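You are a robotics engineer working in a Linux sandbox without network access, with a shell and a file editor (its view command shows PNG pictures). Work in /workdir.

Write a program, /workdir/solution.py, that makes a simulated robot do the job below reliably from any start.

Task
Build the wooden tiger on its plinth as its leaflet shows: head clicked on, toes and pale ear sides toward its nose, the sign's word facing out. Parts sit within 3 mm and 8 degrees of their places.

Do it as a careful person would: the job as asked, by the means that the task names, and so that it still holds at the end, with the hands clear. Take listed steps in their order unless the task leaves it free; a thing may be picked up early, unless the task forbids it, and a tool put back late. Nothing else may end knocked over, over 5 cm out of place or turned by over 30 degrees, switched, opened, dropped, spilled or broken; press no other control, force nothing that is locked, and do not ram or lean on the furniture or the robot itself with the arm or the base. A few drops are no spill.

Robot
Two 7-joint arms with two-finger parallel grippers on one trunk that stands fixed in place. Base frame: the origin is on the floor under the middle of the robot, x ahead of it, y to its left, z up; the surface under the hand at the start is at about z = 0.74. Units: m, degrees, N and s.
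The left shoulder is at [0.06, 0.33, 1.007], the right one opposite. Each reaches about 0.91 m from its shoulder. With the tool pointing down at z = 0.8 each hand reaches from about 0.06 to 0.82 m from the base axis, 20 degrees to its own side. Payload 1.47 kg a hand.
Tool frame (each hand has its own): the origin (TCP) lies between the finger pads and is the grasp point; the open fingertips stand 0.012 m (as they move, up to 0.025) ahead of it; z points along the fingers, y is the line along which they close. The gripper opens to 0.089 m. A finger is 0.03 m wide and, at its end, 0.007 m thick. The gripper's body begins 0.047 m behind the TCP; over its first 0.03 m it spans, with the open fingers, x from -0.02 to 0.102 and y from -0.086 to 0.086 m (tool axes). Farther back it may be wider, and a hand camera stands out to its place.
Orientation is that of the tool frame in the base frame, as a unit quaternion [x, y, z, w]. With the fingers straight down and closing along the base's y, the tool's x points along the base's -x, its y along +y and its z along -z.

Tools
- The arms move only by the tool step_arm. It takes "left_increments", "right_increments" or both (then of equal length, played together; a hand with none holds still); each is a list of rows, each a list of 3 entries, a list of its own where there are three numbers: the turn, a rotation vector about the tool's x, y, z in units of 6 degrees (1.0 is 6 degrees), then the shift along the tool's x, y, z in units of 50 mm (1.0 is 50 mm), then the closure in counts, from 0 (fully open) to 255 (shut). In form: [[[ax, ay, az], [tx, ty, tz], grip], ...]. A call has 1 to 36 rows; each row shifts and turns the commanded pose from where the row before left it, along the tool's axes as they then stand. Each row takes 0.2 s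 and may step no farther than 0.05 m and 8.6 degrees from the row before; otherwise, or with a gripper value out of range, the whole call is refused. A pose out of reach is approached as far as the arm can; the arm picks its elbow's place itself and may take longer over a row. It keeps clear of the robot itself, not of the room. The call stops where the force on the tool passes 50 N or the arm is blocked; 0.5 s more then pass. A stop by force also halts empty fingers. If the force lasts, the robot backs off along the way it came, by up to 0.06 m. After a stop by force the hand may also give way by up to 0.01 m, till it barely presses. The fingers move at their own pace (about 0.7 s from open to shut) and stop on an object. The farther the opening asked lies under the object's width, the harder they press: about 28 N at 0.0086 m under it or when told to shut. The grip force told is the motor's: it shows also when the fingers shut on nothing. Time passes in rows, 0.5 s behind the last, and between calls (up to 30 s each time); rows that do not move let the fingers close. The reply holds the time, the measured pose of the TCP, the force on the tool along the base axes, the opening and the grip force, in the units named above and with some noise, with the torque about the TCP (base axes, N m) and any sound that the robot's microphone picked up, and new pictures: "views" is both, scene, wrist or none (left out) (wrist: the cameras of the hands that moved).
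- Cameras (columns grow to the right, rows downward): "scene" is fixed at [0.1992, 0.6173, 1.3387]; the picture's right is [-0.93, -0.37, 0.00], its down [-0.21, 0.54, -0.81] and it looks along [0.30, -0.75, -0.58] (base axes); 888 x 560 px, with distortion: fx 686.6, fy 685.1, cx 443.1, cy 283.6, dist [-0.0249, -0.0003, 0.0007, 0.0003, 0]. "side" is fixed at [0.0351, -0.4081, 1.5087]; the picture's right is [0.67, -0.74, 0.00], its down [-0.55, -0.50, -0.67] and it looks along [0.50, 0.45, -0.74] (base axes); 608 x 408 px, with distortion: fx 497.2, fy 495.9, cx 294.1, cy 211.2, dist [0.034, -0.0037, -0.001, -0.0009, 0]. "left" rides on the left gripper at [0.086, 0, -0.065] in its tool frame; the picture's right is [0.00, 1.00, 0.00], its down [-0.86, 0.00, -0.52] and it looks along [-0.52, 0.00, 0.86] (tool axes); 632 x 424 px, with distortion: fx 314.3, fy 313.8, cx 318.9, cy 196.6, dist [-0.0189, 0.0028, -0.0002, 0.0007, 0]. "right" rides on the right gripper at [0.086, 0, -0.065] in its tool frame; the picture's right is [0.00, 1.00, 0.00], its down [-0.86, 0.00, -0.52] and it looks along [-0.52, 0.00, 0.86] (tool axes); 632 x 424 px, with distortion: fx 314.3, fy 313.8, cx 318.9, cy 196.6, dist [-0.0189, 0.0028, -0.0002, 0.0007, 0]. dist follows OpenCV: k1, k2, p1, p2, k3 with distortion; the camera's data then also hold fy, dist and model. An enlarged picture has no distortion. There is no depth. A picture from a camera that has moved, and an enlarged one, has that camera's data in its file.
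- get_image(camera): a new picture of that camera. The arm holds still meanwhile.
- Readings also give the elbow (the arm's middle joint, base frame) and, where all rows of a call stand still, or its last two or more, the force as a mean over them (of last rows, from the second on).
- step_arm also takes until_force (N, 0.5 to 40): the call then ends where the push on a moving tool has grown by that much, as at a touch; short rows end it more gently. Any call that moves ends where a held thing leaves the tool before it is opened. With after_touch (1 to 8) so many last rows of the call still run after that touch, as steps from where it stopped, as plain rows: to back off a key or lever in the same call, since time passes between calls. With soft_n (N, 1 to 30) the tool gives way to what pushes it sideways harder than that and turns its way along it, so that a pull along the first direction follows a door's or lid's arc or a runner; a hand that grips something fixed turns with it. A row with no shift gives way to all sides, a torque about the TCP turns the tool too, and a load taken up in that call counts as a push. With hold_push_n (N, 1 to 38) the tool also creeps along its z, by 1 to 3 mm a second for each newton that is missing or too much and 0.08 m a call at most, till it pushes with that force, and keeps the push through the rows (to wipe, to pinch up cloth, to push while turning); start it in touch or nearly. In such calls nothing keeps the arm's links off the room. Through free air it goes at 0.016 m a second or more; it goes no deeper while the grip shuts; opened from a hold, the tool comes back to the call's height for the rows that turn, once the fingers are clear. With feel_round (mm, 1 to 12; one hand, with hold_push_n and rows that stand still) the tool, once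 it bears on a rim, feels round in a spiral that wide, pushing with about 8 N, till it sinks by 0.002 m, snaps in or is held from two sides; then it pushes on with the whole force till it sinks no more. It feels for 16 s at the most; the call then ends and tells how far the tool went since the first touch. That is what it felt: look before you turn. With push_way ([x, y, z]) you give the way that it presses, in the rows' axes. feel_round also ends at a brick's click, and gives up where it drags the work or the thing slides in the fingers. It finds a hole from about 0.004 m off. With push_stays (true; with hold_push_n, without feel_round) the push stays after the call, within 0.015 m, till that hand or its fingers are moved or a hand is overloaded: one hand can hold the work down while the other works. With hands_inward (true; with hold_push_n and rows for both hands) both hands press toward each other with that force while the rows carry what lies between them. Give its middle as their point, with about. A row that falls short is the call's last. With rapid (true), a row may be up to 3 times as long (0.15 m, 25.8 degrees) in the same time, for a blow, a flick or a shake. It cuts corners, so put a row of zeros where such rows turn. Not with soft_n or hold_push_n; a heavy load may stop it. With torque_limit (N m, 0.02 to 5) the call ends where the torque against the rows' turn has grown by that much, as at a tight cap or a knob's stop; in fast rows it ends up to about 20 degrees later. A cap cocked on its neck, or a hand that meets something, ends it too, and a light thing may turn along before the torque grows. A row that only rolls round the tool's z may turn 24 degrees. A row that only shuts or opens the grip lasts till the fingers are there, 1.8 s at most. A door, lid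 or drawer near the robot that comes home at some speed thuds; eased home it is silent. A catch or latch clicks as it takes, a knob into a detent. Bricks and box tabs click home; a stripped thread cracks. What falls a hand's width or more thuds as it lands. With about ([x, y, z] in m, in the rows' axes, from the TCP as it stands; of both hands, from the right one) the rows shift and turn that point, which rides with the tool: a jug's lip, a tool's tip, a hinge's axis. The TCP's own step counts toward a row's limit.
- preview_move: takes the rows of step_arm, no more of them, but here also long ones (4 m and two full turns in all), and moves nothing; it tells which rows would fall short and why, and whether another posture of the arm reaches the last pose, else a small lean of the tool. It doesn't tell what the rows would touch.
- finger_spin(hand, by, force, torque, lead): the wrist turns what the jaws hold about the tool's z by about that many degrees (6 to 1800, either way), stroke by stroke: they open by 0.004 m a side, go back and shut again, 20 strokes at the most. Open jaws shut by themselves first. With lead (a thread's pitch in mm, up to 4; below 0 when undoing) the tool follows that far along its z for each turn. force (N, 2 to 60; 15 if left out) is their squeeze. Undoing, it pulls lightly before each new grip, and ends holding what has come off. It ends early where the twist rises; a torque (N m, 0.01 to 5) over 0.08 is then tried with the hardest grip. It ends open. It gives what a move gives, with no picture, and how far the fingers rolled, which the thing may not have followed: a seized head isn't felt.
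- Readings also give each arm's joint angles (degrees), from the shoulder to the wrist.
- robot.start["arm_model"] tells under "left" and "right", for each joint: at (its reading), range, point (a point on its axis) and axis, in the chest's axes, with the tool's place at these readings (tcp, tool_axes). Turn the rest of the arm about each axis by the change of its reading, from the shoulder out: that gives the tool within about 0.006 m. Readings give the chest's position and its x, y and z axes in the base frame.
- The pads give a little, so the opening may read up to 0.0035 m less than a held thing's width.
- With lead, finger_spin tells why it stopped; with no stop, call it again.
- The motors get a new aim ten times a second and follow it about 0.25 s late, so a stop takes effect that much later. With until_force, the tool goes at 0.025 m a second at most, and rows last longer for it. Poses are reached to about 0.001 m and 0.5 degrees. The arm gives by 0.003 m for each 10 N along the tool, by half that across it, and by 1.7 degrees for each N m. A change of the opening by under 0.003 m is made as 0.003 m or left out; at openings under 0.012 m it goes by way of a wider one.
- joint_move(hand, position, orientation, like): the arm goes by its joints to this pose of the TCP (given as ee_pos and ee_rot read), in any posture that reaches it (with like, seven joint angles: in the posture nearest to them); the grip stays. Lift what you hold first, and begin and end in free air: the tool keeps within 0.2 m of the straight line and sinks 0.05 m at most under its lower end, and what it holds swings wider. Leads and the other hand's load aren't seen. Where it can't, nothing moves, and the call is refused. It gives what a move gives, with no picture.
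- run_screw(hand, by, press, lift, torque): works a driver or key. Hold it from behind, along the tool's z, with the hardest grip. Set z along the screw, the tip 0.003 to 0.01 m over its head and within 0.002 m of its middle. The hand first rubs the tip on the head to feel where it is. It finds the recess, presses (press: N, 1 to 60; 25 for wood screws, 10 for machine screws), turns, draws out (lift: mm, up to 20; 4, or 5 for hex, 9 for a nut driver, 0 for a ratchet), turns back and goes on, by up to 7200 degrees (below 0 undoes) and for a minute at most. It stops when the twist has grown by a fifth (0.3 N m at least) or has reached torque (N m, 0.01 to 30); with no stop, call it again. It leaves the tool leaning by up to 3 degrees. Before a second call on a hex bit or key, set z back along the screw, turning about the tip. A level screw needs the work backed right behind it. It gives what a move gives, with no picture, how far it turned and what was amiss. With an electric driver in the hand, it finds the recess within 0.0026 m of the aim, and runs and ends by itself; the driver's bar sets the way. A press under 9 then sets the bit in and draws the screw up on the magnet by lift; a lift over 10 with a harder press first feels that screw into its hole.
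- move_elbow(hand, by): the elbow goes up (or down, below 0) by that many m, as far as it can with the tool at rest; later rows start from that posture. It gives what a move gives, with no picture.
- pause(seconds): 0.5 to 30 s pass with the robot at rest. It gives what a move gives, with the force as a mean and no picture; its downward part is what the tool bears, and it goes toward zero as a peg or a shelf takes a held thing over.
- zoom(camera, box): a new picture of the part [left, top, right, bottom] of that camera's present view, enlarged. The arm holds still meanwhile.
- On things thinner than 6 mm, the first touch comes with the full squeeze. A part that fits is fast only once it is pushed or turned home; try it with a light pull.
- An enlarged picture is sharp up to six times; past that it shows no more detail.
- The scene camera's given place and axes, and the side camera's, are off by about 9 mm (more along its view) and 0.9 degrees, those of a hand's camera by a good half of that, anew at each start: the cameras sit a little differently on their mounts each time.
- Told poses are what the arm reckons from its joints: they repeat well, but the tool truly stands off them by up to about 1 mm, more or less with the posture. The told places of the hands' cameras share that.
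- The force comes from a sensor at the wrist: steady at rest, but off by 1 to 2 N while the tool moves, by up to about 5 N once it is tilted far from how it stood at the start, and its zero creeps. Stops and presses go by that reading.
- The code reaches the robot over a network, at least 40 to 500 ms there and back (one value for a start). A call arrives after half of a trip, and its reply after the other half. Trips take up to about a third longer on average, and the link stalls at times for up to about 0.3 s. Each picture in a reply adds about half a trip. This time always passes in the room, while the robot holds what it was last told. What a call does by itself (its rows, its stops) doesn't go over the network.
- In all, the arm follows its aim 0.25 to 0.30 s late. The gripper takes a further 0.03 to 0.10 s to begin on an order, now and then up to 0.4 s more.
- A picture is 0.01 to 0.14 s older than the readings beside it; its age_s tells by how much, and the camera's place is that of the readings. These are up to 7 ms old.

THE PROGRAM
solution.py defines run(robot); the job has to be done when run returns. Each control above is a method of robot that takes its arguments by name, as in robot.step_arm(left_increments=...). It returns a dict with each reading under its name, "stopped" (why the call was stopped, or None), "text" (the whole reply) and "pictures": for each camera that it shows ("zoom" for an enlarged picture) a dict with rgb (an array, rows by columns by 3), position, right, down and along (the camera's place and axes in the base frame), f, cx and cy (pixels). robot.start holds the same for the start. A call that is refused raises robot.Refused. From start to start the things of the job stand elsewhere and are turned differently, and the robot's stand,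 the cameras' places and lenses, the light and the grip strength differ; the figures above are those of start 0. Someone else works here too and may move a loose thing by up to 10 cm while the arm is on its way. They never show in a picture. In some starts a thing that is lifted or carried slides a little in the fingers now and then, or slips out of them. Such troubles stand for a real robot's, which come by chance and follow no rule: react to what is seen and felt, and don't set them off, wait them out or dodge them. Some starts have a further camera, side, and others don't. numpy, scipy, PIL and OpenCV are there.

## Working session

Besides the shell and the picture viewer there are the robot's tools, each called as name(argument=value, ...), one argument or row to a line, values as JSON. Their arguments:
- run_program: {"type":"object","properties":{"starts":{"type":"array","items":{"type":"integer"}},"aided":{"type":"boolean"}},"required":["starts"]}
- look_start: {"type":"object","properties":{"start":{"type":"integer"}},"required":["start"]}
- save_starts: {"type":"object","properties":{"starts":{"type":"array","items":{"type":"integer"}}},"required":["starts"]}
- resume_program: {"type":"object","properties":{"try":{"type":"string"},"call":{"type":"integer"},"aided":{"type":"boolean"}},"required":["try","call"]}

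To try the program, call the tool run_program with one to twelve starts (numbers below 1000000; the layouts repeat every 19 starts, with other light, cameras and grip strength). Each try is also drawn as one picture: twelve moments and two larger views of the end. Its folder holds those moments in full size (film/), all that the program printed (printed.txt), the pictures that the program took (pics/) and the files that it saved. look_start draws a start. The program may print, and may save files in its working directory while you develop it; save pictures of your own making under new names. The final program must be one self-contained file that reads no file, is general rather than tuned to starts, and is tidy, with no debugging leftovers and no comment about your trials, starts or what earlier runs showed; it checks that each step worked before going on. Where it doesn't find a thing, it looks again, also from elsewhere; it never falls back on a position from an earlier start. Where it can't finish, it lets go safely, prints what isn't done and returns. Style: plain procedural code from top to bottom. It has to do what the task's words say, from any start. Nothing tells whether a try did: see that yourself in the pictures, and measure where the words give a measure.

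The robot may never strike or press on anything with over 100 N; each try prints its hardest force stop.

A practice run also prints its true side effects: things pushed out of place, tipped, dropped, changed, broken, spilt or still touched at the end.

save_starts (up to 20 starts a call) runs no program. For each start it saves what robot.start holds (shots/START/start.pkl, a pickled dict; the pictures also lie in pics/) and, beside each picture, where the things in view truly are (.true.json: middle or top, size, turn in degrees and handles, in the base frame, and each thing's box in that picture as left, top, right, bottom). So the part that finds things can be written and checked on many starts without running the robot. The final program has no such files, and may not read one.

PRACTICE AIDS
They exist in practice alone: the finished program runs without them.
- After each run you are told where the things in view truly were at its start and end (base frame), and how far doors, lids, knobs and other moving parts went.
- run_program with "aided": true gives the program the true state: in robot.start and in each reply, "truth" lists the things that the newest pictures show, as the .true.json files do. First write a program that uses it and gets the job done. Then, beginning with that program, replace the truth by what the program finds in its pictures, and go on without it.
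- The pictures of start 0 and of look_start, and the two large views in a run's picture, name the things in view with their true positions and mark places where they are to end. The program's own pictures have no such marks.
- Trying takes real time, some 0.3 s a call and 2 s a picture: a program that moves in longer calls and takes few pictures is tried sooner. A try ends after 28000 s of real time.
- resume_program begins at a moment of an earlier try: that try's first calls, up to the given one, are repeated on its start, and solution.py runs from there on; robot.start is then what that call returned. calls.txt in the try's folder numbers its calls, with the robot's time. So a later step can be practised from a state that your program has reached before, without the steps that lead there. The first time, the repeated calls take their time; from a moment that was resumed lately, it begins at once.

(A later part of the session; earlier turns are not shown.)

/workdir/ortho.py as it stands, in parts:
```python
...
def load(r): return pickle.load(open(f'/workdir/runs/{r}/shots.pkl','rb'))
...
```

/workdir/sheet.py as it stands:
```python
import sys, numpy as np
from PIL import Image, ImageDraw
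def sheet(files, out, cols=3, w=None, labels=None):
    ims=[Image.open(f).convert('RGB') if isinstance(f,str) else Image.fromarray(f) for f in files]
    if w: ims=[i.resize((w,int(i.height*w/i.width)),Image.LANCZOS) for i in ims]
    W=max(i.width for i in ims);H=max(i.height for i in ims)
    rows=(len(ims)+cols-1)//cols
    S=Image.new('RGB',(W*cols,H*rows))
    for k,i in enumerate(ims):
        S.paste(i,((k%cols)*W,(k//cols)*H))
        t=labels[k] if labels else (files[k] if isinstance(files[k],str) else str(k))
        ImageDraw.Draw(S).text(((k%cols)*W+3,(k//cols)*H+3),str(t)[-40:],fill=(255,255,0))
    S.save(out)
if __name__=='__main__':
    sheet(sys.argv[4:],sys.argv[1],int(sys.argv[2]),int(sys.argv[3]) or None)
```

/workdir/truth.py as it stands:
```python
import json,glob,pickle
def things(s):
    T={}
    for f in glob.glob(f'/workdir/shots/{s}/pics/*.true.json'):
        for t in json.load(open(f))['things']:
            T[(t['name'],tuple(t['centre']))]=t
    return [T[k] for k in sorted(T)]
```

View /tmp/a.png

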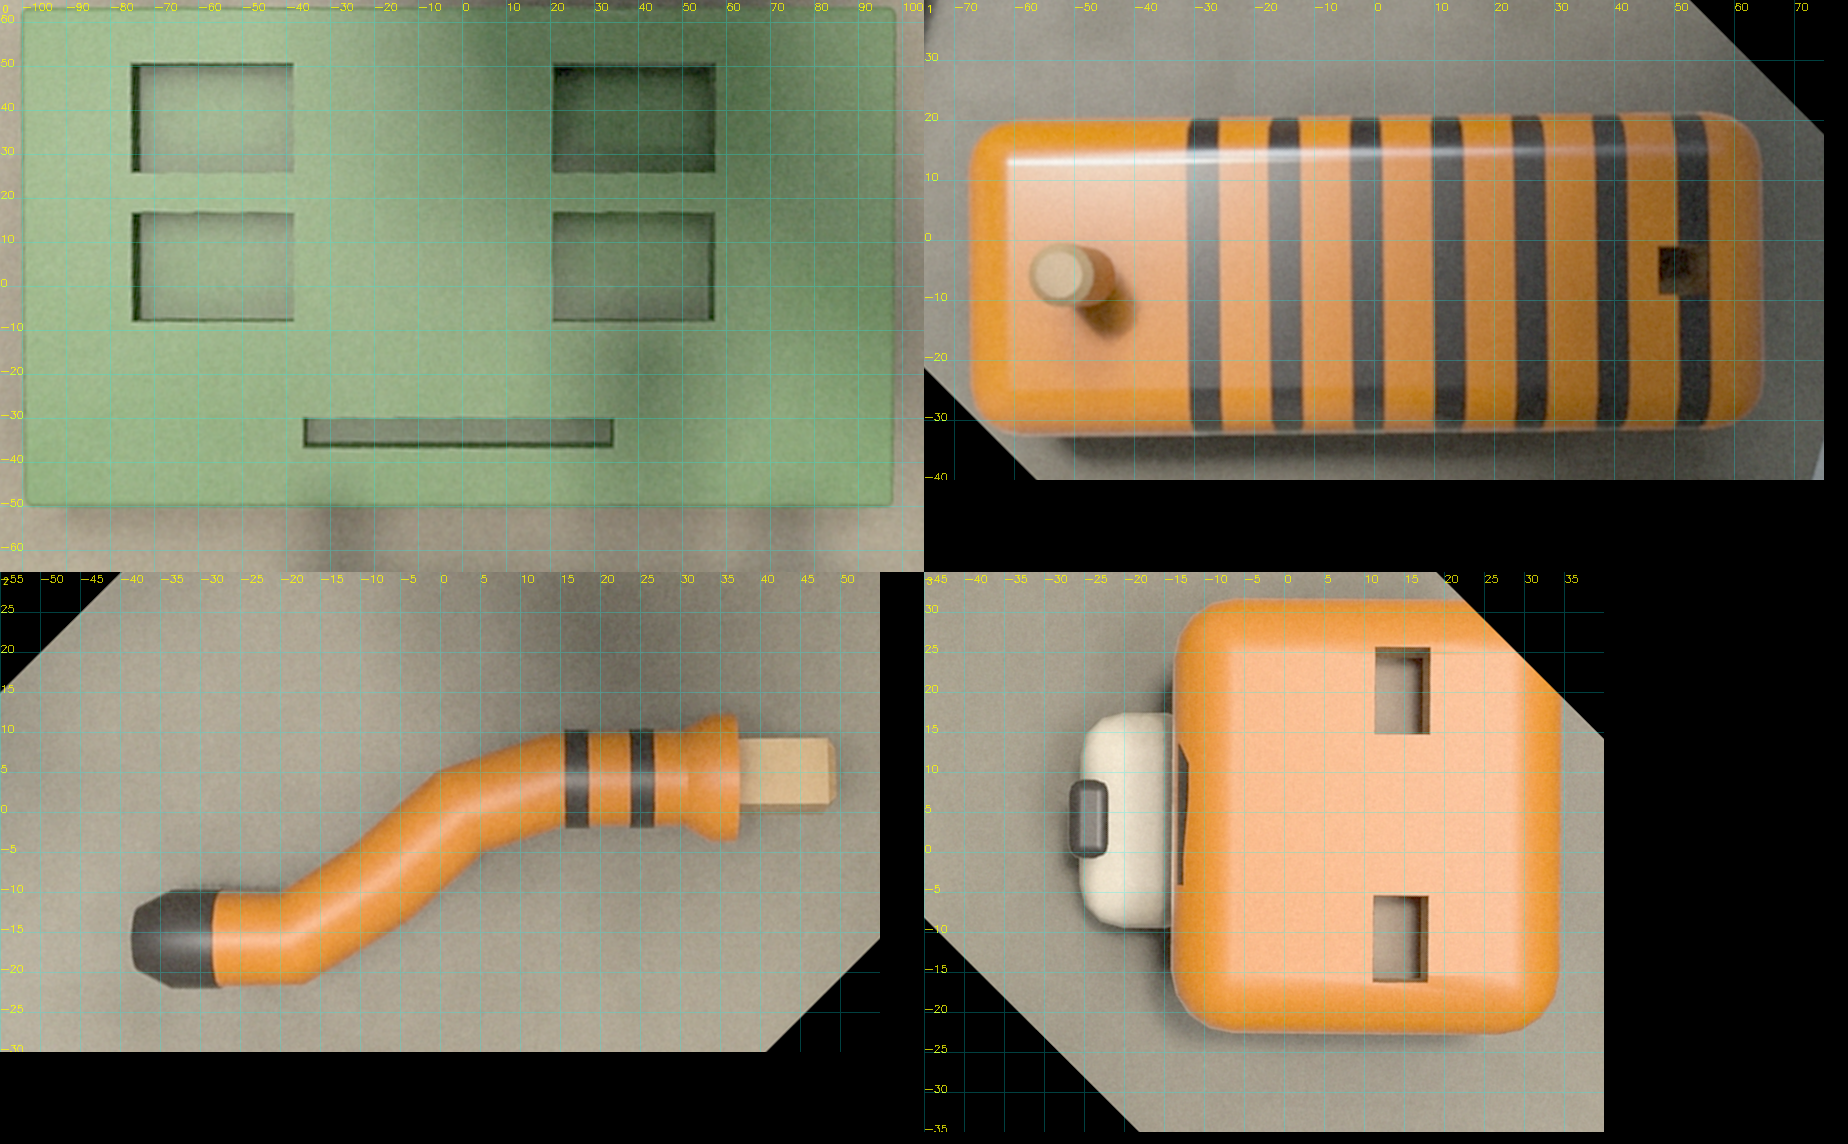

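View /tmp/b.png

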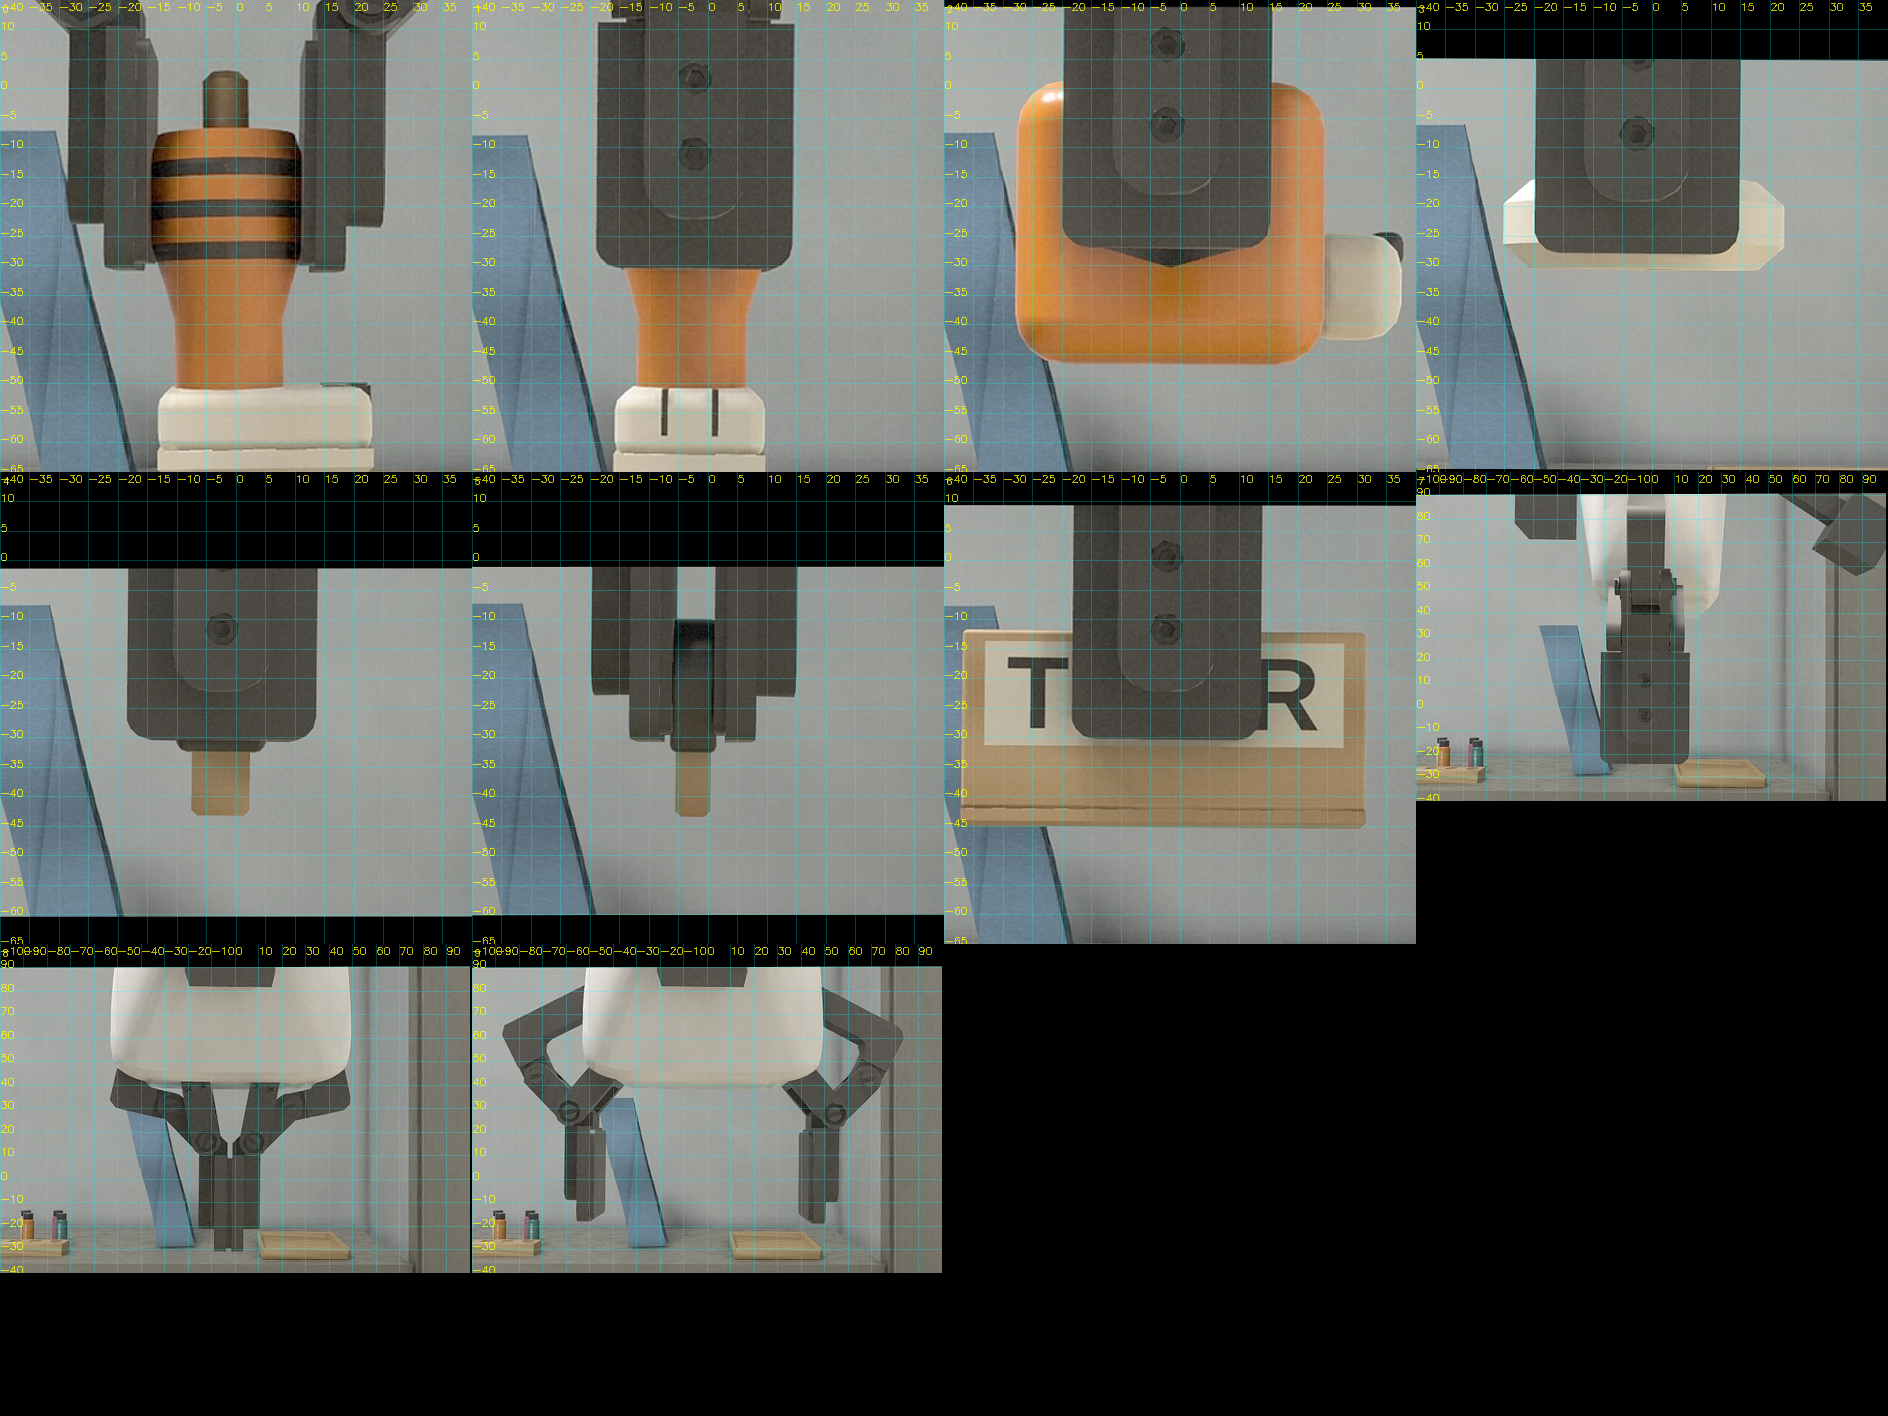

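```bash
cd /workdir; cat > dev/p0_head.py <<'E'
"""Build the wooden tiger on its plinth, in the order of its leaflet."""
import itertools

import cv2
import numpy as np
from scipy.spatial import ConvexHull
from scipy.spatial.transform import Rotation

HANDS = ("left", "right")
X, Y, Z = np.eye(3)


# ---------------------------------------------------------------- poses

def pose(position=(0, 0, 0), axes=np.eye(3)):
    T = np.eye(4)
    T[:3, :3] = axes
    T[:3, 3] = position
    return T


def turn(vector):
    """Rotation matrix of a rotation vector in radians."""
    return cv2.Rodrigues(np.asarray(vector, float))[0]


def about(axis, degrees):
    return turn(np.asarray(axis) * np.radians(degrees))


def turn_vector(axes):
    return Rotation.from_matrix(axes).as_rotvec()


def inverse(T):
    return pose(-T[:3, :3].T @ T[:3, 3], T[:3, :3].T)


def apply(T, points):
    return np.asarray(points) @ T[:3, :3].T + T[:3, 3]


def shifted(T, shift):
    return pose(T[:3, 3] + shift, T[:3, :3])


def nudged(T, twist, centre):
    """T, turned by twist[3:] about centre and shifted by twist[:3]."""
    R = turn(twist[3:])
    return pose(centre + twist[:3] - R @ centre, R) @ T


def apart(A, B, point=(0, 0, 0)):
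    """Distance (m) at a point of their frame, and angle (degrees), between two poses."""
    angle = np.degrees(np.linalg.norm(turn_vector(A[:3, :3].T @ B[:3, :3])))
    return np.linalg.norm(apply(A, point) - apply(B, point)), angle


def heading(vector):
    return np.degrees(np.arctan2(vector[1], vector[0]))


def wrap(degrees):
    return (degrees + 180) % 360 - 180


def unit(vector):
    return vector / max(np.linalg.norm(vector), 1e-12)


def grid(*values):
    return np.array(list(itertools.product(*values)), float)
E
cat > dev/p1_shapes.py <<'E'


# ---------------------------------------------------------------- shapes
# A part is a list of coloured convex solids, given in mm. Its origin lies under
# its middle, z points up and the finished tiger looks along -x.

def solid(points, colour, mark=False):
    """A convex solid. The rim of a mark shows even against the same colour."""
    points = np.asarray(points, float) / 1000
    planes = np.unique(ConvexHull(points).equations.round(7), axis=0)
    return {"points": points, "planes": planes, "colour": colour, "mark": mark}


def box(xs, ys, zs, radius=0.0):
    """Corner points of a box, whose edges may be rounded."""
    if not radius:
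        return grid(xs, ys, zs)
    octant = np.array([unit(v) for v in grid(range(5), range(5), range(5)) if v.sum() == 4])
    core = grid(*[(low + radius, high - radius) for low, high in (xs, ys, zs)])
    signs = grid(*[(-1, 1)] * 3)
    return (core[:, None] + radius * signs[:, None] * octant).reshape(-1, 3)


def ring(radius, centre, axes=np.eye(3)):
    angles = np.linspace(0, 2 * np.pi, 24, endpoint=False)
    return radius * np.c_[np.cos(angles), np.sin(angles), 0 * angles] @ axes.T + centre


def turned(profile, x=0.0):
    """Stacked cones from rows of (height, radius, colour up to the next row)."""
    return [solid(np.r_[ring(r0, [x, 0, z0]), ring(r1, [x, 0, z1])], colour)
            for (z0, r0, colour), (z1, r1, _) in zip(profile, profile[1:])]


def spot(outline, normal, colour):
    """A flat mark on a face: paint, a face's own rim, or the mouth of a hole."""
    lift = np.asarray(normal) * 0.04
    return solid(np.r_[outline + lift, outline - lift], colour, mark=True)


def patch(x, y, z, length, width, colour):
    return spot(grid((x - length / 2, x + length / 2), (y - width / 2, y + width / 2), [z]), Z, colour)


def tenon(length, width, height, colour):
    """A square peg with a chamfered lower end."""
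    x, y = length / 2, width / 2
    points = np.r_[grid((-x, x), (-y, y), (1, height)), grid((1 - x, x - 1), (1 - y, y - 1), [0])]
    return solid(points, colour)
E
cat > dev/p3_fit.py <<'E'


# ---------------------------------------------------------------- fitting shapes to pictures

# Redness, greenness and darkness that each colour has against the bare table.
TINTS = {"orange": (1, 0, 0), "wood": (0.5, 0, 0), "green": (-0.2, 1, 0), "white": (0, 0, -0.2),
         "black": (0, 0, 1), "hole": (0.6, 0, 1), "pocket": (-0.2, 1, 0), None: (0, 0, 0)}


def camera_of(view):
    """The camera's pose in the base frame, with the correction found for its mount."""
    return view["told"] @ view["mount"]


def project(view, points):
    local = apply(inverse(camera_of(view)), points)
    depth = np.maximum(local[..., 2], 1e-3)
    return local[..., :2] / depth[..., None] * view["f"] + view["centre"], depth


def rays(view, pixels):
    """Directions through pixels, scaled to unit depth."""
    flat = (np.asarray(pixels, float) - view["centre"]) / view["f"]
    return np.c_[flat, np.ones(len(flat))] @ camera_of(view)[:3, :3].T


def in_picture(view, pixels, margin=0):
    height, width = view["rgb"].shape[:2]
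    return ((pixels >= margin) & (pixels <= (width - 1 - margin, height - 1 - margin))).all(-1)


def first_hits(view, pixels, placed):
    """For each pixel the index and depth of the nearest of the (solid, pose) pairs, or -1."""
    origin, directions = camera_of(view)[:3, 3], rays(view, pixels)
    index, depth = np.full(len(pixels), -1), np.full(len(pixels), np.inf)
    for k, (body, T) in enumerate(placed):
        outline = project(view, apply(T, body["points"]))[0]
        near = np.flatnonzero(((pixels >= outline.min(0)) & (pixels <= outline.max(0))).all(1))
        if not len(near):
            continue
        normals = body["planes"][:, :3] @ T[:3, :3].T
        outside = normals @ (origin - T[:3, 3]) + body["planes"][:, 3]
        slope = directions[near] @ normals.T
        cross = -outside / np.where(np.abs(slope) < 1e-12, 1e-12, slope)
        enter = np.where(slope < 0, cross, 0).max(1)
        leave = np.where(slope >= 0, cross, np.inf).min(1)
        hit = (enter < leave) & (enter < depth[near])
        index[near[hit]], depth[near[hit]] = k, enter[hit]
    return index, depth


def outline_samples(view, solids, T, others, count):
    """Visible points on a shape's edges: place, outward direction in the picture, change of tint."""
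    loops = []
    for body in solids:
        points = apply(T, body["points"])
        pixels = project(view, points)[0]
        order = cv2.convexHull(pixels.astype(np.float32), returnPoints=False)[:, 0]
        order = np.r_[order, order[0]]
        steps = np.diff(pixels[order], axis=0)
        loops.append((points[order], steps, np.r_[0, np.cumsum(np.linalg.norm(steps, axis=1))]))
    spacing = max(2.5, sum(run[-1] for _, _, run in loops) / count)
    places, outward, owner = [], [], []
    for k, (points, steps, run) in enumerate(loops):
        along = np.arange(spacing / 2, run[-1], spacing)
        side = np.searchsorted(run, along) - 1
        length = np.diff(run)[side, None]
        places.append(points[side] + (along - run[side])[:, None] / length * (points[side + 1] - points[side]))
        outward.append(steps[side][:, ::-1] * (1, -1) / length)
        owner.append(np.full(len(along), k))
    places, outward, owner = np.concatenate(places), np.concatenate(outward), np.concatenate(owner)
    pixels, depth = project(view, places)
    placed = [(body, T) for body in solids] + others
    colours = np.array([body["colour"] for body, _ in placed] + [None])
    marks = np.array([body["mark"] for body, _ in placed] + [False])
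    hits, hit_depth = first_hits(view, np.r_[pixels - outward, pixels + 2 * outward], placed)
    inner, outer = np.split(hits, 2)
    behind = hit_depth[len(pixels):] - depth
    keep = in_picture(view, pixels, 4) & (inner == owner) & (behind > -0.002)
    keep &= (colours[outer] != colours[owner]) | marks[owner] | (behind > 0.008)
    tints = np.array([TINTS[colour] for colour in colours], float)
    return places[keep], outward[keep], (tints[owner] - tints[outer])[keep]


def edge_strength(view, pixels, outward, tint, half):
    """How much each step along the outward lines looks like the expected edge."""
    steps = np.arange(-half - 3, half + 4, dtype=float)
    lines = pixels[:, None] + steps[:, None] * outward[:, None]
    across = outward[:, None, ::-1] * (1, -1)
    colour = sum(cv2.remap(view["smooth"], (lines + side * across).astype(np.float32), None, cv2.INTER_LINEAR,
                           borderMode=cv2.BORDER_REPLICATE) for side in (-1.5, 0, 1.5)) / 3
    light = colour.sum(2) + 30
    red, green, blue = np.moveaxis(colour, 2, 0)
    tints = np.stack([(red - green) / light * 4, (2 * green - red - blue) / light * 2, -np.log(light)], 2)
    change = tints[:, :-6] - tints[:, 6:]
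    size = np.linalg.norm(tint, axis=1, keepdims=True)
    agree = np.einsum("nkc,nc->nk", change, tint / np.maximum(size, 1e-6))
    gate = np.where(size > 0.25, np.clip(0.25 + agree * 5, 0.05, 1), 0.8)
    slope = np.linalg.norm(colour[:, 4:-2] - colour[:, 2:-4], axis=2)
    return slope, gate * slope / np.sqrt(light[:, 3:-3]) / 1.5


def edge_offsets(view, solids, T, others, reach, count=900):
    """Where the picture's edges lie against a shape's, within reach (m) of them.

    Gives the points, the way in which each was measured, its offset (m) and its weight.
    """
    places, outward, tint = outline_samples(view, solids, T, others, count)
    if len(places) < 3:
        return np.zeros((0, 3)), np.zeros((0, 3)), np.zeros(0), np.zeros(0)
    pixels, depth = project(view, places)
    window = max(reach * view["f"] / np.median(depth), 2.0)
    half = int(np.ceil(window)) + 1
    slope, strength = edge_strength(view, pixels, outward, tint, half)
    steps = np.arange(1 - half, half)
    peak = (slope[:, 1:-1] >= slope[:, :-2]) & (slope[:, 1:-1] > slope[:, 2:])
    strength = np.minimum(strength[:, 1:-1], 3) * peak
    best = (strength * np.exp(-1.5 * (steps / window) ** 2)).argmax(1)
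    rows = np.arange(len(best))
    before, top, after = (slope[rows, best + k] for k in range(3))
    offset = steps[best] + np.clip(0.5 * (after - before) / np.maximum(2 * top - before - after, 1e-6), -0.5, 0.5)
    weight = np.clip((strength[rows, best] - 0.15) / 0.6, 0, 1)
    axes = camera_of(view)[:3, :3]
    flat = (pixels - view["centre"]) / view["f"]
    ways = np.c_[outward, -(outward * flat).sum(1)] @ axes.T
    return places, ways, offset * depth / view["f"], weight


def reaches(first):
    """Shrinking search distances for a fit."""
    return [max(first * 0.65 ** k, 0.0006) for k in range(3 + int(np.log(first / 0.0006) / np.log(1 / 0.65)))]


def solve(slopes, offsets, weights, scale, stiffness, pull):
    """Robust least squares with a Gaussian prior."""
    step = np.zeros(slopes.shape[1])
    for widen in (4, 2, 1, 1, 1):
        robust = weights / (1 + ((offsets - slopes @ step) / (scale * widen)) ** 2) ** 2 / scale ** 2
        step = np.linalg.solve(slopes.T @ (slopes * robust[:, None]) + stiffness,
                               slopes.T @ (robust * offsets) + stiffness @ pull)
    return step


def prior(shift, degrees, axes=np.eye(3)):
    """Stiffness of a pose that is known to within these amounts along and about the given axes."""
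    sigma = np.r_[np.broadcast_to(shift, 3), np.radians(np.broadcast_to(degrees, 3))]
    both = np.kron(np.eye(2), axes)
    return both @ np.diag(sigma ** -2.0) @ both.T


def fit(solids, sightings, start, stiffness, reach):
    """Refine a pose on the pictures' edges.

    A sighting is (view, frame, others): the pose is sought in that frame, and the
    (solid, pose) pairs of others may hide it. Gives the pose and the share of its
    visible edges that the pictures bear out.
    """
    middle = np.concatenate([body["points"] for body in solids]).mean(0)
    T = start
    for window in reaches(reach):
        centre = apply(T, middle)
        slopes, offsets, weights, close = [], [], [], []
        for view, frame, others in sightings:
            places, ways, offset, weight = edge_offsets(view, solids, frame @ T, others, window)
            places, ways = apply(inverse(frame), places), ways @ frame[:3, :3]
            slopes.append(np.c_[ways, np.cross(places - centre, ways)])
            offsets.append(offset)
            weights.append(weight * 40 / max(len(weight), 100))
            pixel = project(view, apply(frame, centre))[1] / view["f"]
            close.append((np.abs(offset) < 0.0003 + 0.6 * pixel) * np.minimum(2 * weight, 1))
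        pull = np.r_[apply(start, middle) - centre, turn_vector(start[:3, :3] @ T[:3, :3].T)]
        step = solve(*map(np.concatenate, (slopes, offsets, weights)), window / 2, stiffness, pull)
        T = nudged(T, step, centre)
    close = np.concatenate(close)
    return T, close.sum() / max(len(close), 40)
E
cat > dev/models_par.py <<'E'
D=dict(pfx=-56.2,phx=40.5,pcy=14.7,pdy=17.1,pl=37,pw=25,sx=-0.5,sy=-40.5,sl=71,sw=7,ptl=199,ptw=114,
 ax=6,fz=14.5,fb=3.5,fr=3,toe=-10,toey=4,fr0=9,fr1=10,fb0=38,fb1=41,frb=9.8,ltop=59,lpr=4,
 h0=27,h1=37,h2=40,h3=44,h4=47,h5=51,h6=54,hr0=9,hr1=12.5,hr2=13.1,hr3=13.75,hr4=13.75,hr5=13.75,hr6=13.4,hr7=12,
 bh=52,br=7,nx=-47,nr=5,ntop=79,st0=-28,std=14.3,stw=5.5,tx=56,thl=9,thw=9,
 hl=25,hr=6.5,ex=4,ey=16.5,ehl=7,ehw=11,mz0=4,mz1=21,mw=14,mx=-37.5,mr=4,nsx=-39,nsw=5,nz0=16,nz1=22,eyy=13,eyz=27,eyr=6.3,eyp=3.2,hsr=5.3,
 rr=24.4,rz0=3.5,rz1=11.5,rr0=19,rr1=19,rh=6,
 er=11.5,ez=22.5,et=4,ew=7.5,epr=7.5,epz=22.5,etab=11,
 lx=31,lz0=14,lz1=32.5,
 tp=12,tc=8,tc1=15,tc2=18.5,tr=6,ts0=22.5,ts1=25.5,ts2=31,ts3=34,tk0=35,tk1=46,tx1=3.5,tk2=58,tx2=13,tk3=67,tx3=20,tb=78,te0=84,te1=88,ter=4,
 stl=160,stw2=95,sth=17,ssx=0,ssy=-28,sex0=-55,sex1=-5,sex2=45,sey=25,shl=9,shw=9)
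def build(D):
    globals().update(D)
    M={}
    M['plinth']=[solid(np.r_[box((-100,100),(-57.5,57.5),(0,21.5)),grid((-ptl/2,ptl/2),(-ptw/2,ptw/2),[22])],'green'),patch(0,0,21.98,ptl,ptw,'green'),patch(sx,sy,22,sl,sw,'pocket')]+[patch(x,pcy+s*pdy,22,pl,pw,'pocket') for x in(pfx,phx) for s in(-1,1)]
    paw=[tenon(36,24,fb,'white'),solid(box((-18,18),(-12,12),(fb-1,fz),fr),'white')]+[solid(box((-18.1,toe),(s*toey-.5,s*toey+.5),(6,fz+.1)),'black') for s in(-1,1)]
    def peg(r): return turned([(ltop,lpr,'wood'),(67.5,lpr,'wood'),(69,lpr-1.5,None)],ax)+[spot(ring(r,[ax,0,ltop]),Z,'orange')]
    M['front leg']=paw+turned([(fz,fr0,'orange'),(fb0,frb,'black'),(fb1,frb+.05,'orange'),(ltop,fr1,None)],ax)+peg(fr1)
    M['hind leg']=paw+turned([(fz,fr0,'orange'),(h0,hr0,'orange'),(h1,hr1,'black'),(h2,hr2,'orange'),(h3,hr3,'black'),(h4,hr4,'orange'),(h5,hr5,'black'),(h6,hr6,'orange'),(ltop,hr7,None)],ax)+peg(hr7)
    M['body']=[solid(box((-70,70),(-28,28),(0,bh),br),'orange'),patch(tx,0,bh+.02,thl,thw,'hole')]+turned([(bh,nr,'wood'),(ntop-1.5,nr,'wood'),(ntop,nr-1.5,None)],nx)+[patch(st0+k*std,0,bh,stw,42,'black') for k in range(7)]
    F=about(Y,90)
    M['head']=[solid(box((-hl,hl),(-28,28),(0,46),hr),'orange'),solid(box((mx,-18),(-mw,mw),(mz0,mz1),mr),'white'),solid(box((nsx,nsx+5),(-nsw,nsw),(nz0,nz1),1.5),'black'),spot(ring(hsr,[0,0,0]),Z,'hole')]
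    for s in(-1,1): M['head']+=[patch(ex,s*ey,46,ehl,ehw,'hole'),spot(ring(eyr,[-hl,s*eyy,eyz],F),X,'white'),spot(ring(eyp,[-hl-.05,s*eyy,eyz],F),X,'black')]
    M['ruff']=turned([(0,rr0,'white'),(rz0,rr,'white'),(rz1,rr,'white'),(15,rr1,None)])+[spot(ring(rr1,[0,0,15]),Z,'white'),spot(ring(rh,[0,0,15.02]),Z,'black'),spot(ring(rr0,[0,0,0]),Z,'white'),spot(ring(rh,[0,0,-.02]),Z,'black')]
    disc=np.r_[ring(er,[-et,0,ez],F),ring(er,[et,0,ez],F),grid((-et,et),(-ew,ew),[etab])]
    M['ear']=[tenon(6,10,etab,'wood'),solid(disc,'black'),spot(ring(epr,[-et,0,epz],F),X,'white')]
    M['sign']=[tenon(70,6,34,'wood'),patch(0,0,34,69.5,5.5,'wood'),spot(grid((-lx,lx),[-3],(lz0,lz1)),Y,'white')]
    T=[tenon(8,8,tp,'wood')]+turned([(tp,tc,'orange'),(tc1,tc,'orange'),(tc2,tr,'orange'),(ts0,tr,'black'),(ts1,tr,'orange'),(ts2,tr,'black'),(ts3,tr,None)])
    path=[(0,ts3,0),(0,tk0,9),(tx1,tk1,30),(tx2,tk2,38),(tx3,tk3,18),(tx3,tb,0)]
    R=[ring(tr,[x,0,z],about(Y,a)) for x,z,a in path]
    T+=[solid(np.r_[a,b],'orange') for a,b in zip(R,R[1:])]+turned([(tb,tr,'black'),(te0,tr,'black'),(te1,ter,None)],tx3)
    M['tail']=T
    M['stand']=[solid(box((-stl/2,stl/2),(-stw2/2,stw2/2),(0,sth)),'wood'),patch(0,0,sth-.02,stl-1,stw2-1,'wood'),patch(ssx,ssy,sth,71,7,'hole'),patch(sex0,sey,sth,7,11,'hole'),patch(sex1,sey,sth,7,11,'hole'),patch(sex2,sey,sth,shl,shw,'hole')]
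    return M
E
cat > dev/tools.py <<'E'
import pickle,sys,os,time
sys.path.insert(0,'/workdir')
from sheet import sheet
import truth as TR
np.set_printoptions(precision=2,suppress=True,linewidth=170)
def mkview(p,mount=None):
    C=pose(p['position'],Rotation.from_matrix(np.array([p['right'],p['down'],p['along']]).T).as_matrix())
    rgb=p['rgb']
    if 'dist' in p:
        K=np.array([[p['f'],0,p['cx']],[0,p['fy'],p['cy']],[0,0,1]]);K2=K.copy();K2[1,1]=p['f']
        rgb=cv2.undistort(rgb,K,np.array(p['dist']),None,K2)
    return dict(told=C,mount=np.eye(4) if mount is None else mount,f=p['f'],centre=np.array([p['cx'],p['cy']]),rgb=rgb,smooth=cv2.GaussianBlur(rgb.astype('f4'),(0,0),0.8))
def overlay(view,items,others=[],gam=.7):
    im=(255*(view['rgb']/255.)**gam).astype('u1').copy()
    for solids,T in items:
        pl,ways,off,w=edge_offsets(view,solids,T,others,0.0008)
        px=project(view,pl)[0]
        for p,o,ww in zip(px,off,w):
            c=(0,255,0) if ww>.3 and abs(o)<.0003 else (255,0,255) if ww>.3 else (0,80,255)
            cv2.circle(im,tuple((p*16).astype(int)),14,c,-1,cv2.LINE_AA,4)
    return im
def loadshots(r): return pickle.load(open(f'/workdir/runs/{r}/shots.pkl','rb'))
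def desc(T): return np.r_[T[:3,3]*1e3,Rotation.from_matrix(T[:3,:3]).as_euler('ZYX',degrees=True)]
E
cat > dev/cal1.py <<'E'
for f in('p0_head','p1_shapes','p3_fit','models_par','tools'): exec(open(f'/workdir/dev/{f}.py').read())
M=build(D)
sh=loadshots('003_start4')+loadshots('004_start4')
sh=[s for i,s in enumerate(sh) if 'plinth' in s['tag'] and 'dist' not in s['pic'] and not 8<=i<18]
mount=np.eye(4)
V=[mkview(s['pic'],mount) for s in sh]
T0=pose([.422,.103,.74],about(Z,92))
out=[]
for v in V:
    t=time.time()
    T,q=fit(M['plinth'],[(v,np.eye(4),[])],T0,prior((.02,.02,.01),(1,1,5)),0.012)
    print(desc(T),round(q,2),round(time.time()-t,2));out.append(overlay(v,[(M['plinth'],T)]))
sheet(out[:12],'/tmp/a.png',4,474)
E
python3 dev/cal1.py
```

```text
[416.76 102.04 734.85  92.06  -0.05   0.09] 0.89 0.03
[415.   102.02 738.33  91.86  -0.87   0.62] 0.94 0.03
[416.04 102.2  736.25  92.11  -0.19   0.89] 0.83 0.03
[416.12 101.34 736.27  92.2   -0.31   0.92] 0.84 0.03
[425.19 105.54 736.25  92.12  -0.49  -0.96] 0.92 0.03
[421.15 107.37 736.71  91.96  -1.26  -0.02] 0.94 0.03
[420.89 108.19 738.27  92.1   -0.61  -0.04] 0.94 0.03
[426.89 102.25 735.65  92.     0.03  -0.7 ] 0.93 0.03
[421.    95.43 736.37  92.04   1.13   0.27] 0.97 0.03
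[416.32 101.73 734.36  92.11  -0.18  -0.06] 0.93 0.03
[419.17 101.8  734.87  92.41  -0.34   1.1 ] 0.83 0.03
[421.04  98.84 735.3   92.16   1.2    0.05] 0.94 0.03
[424.2  101.57 735.49  92.02   0.23  -1.  ] 0.91 0.03
[421.39 104.51 735.27  92.2   -0.86  -0.18] 0.92 0.03
[416.65 106.05 739.92  92.06  -0.12   0.07] 0.95 0.03
```

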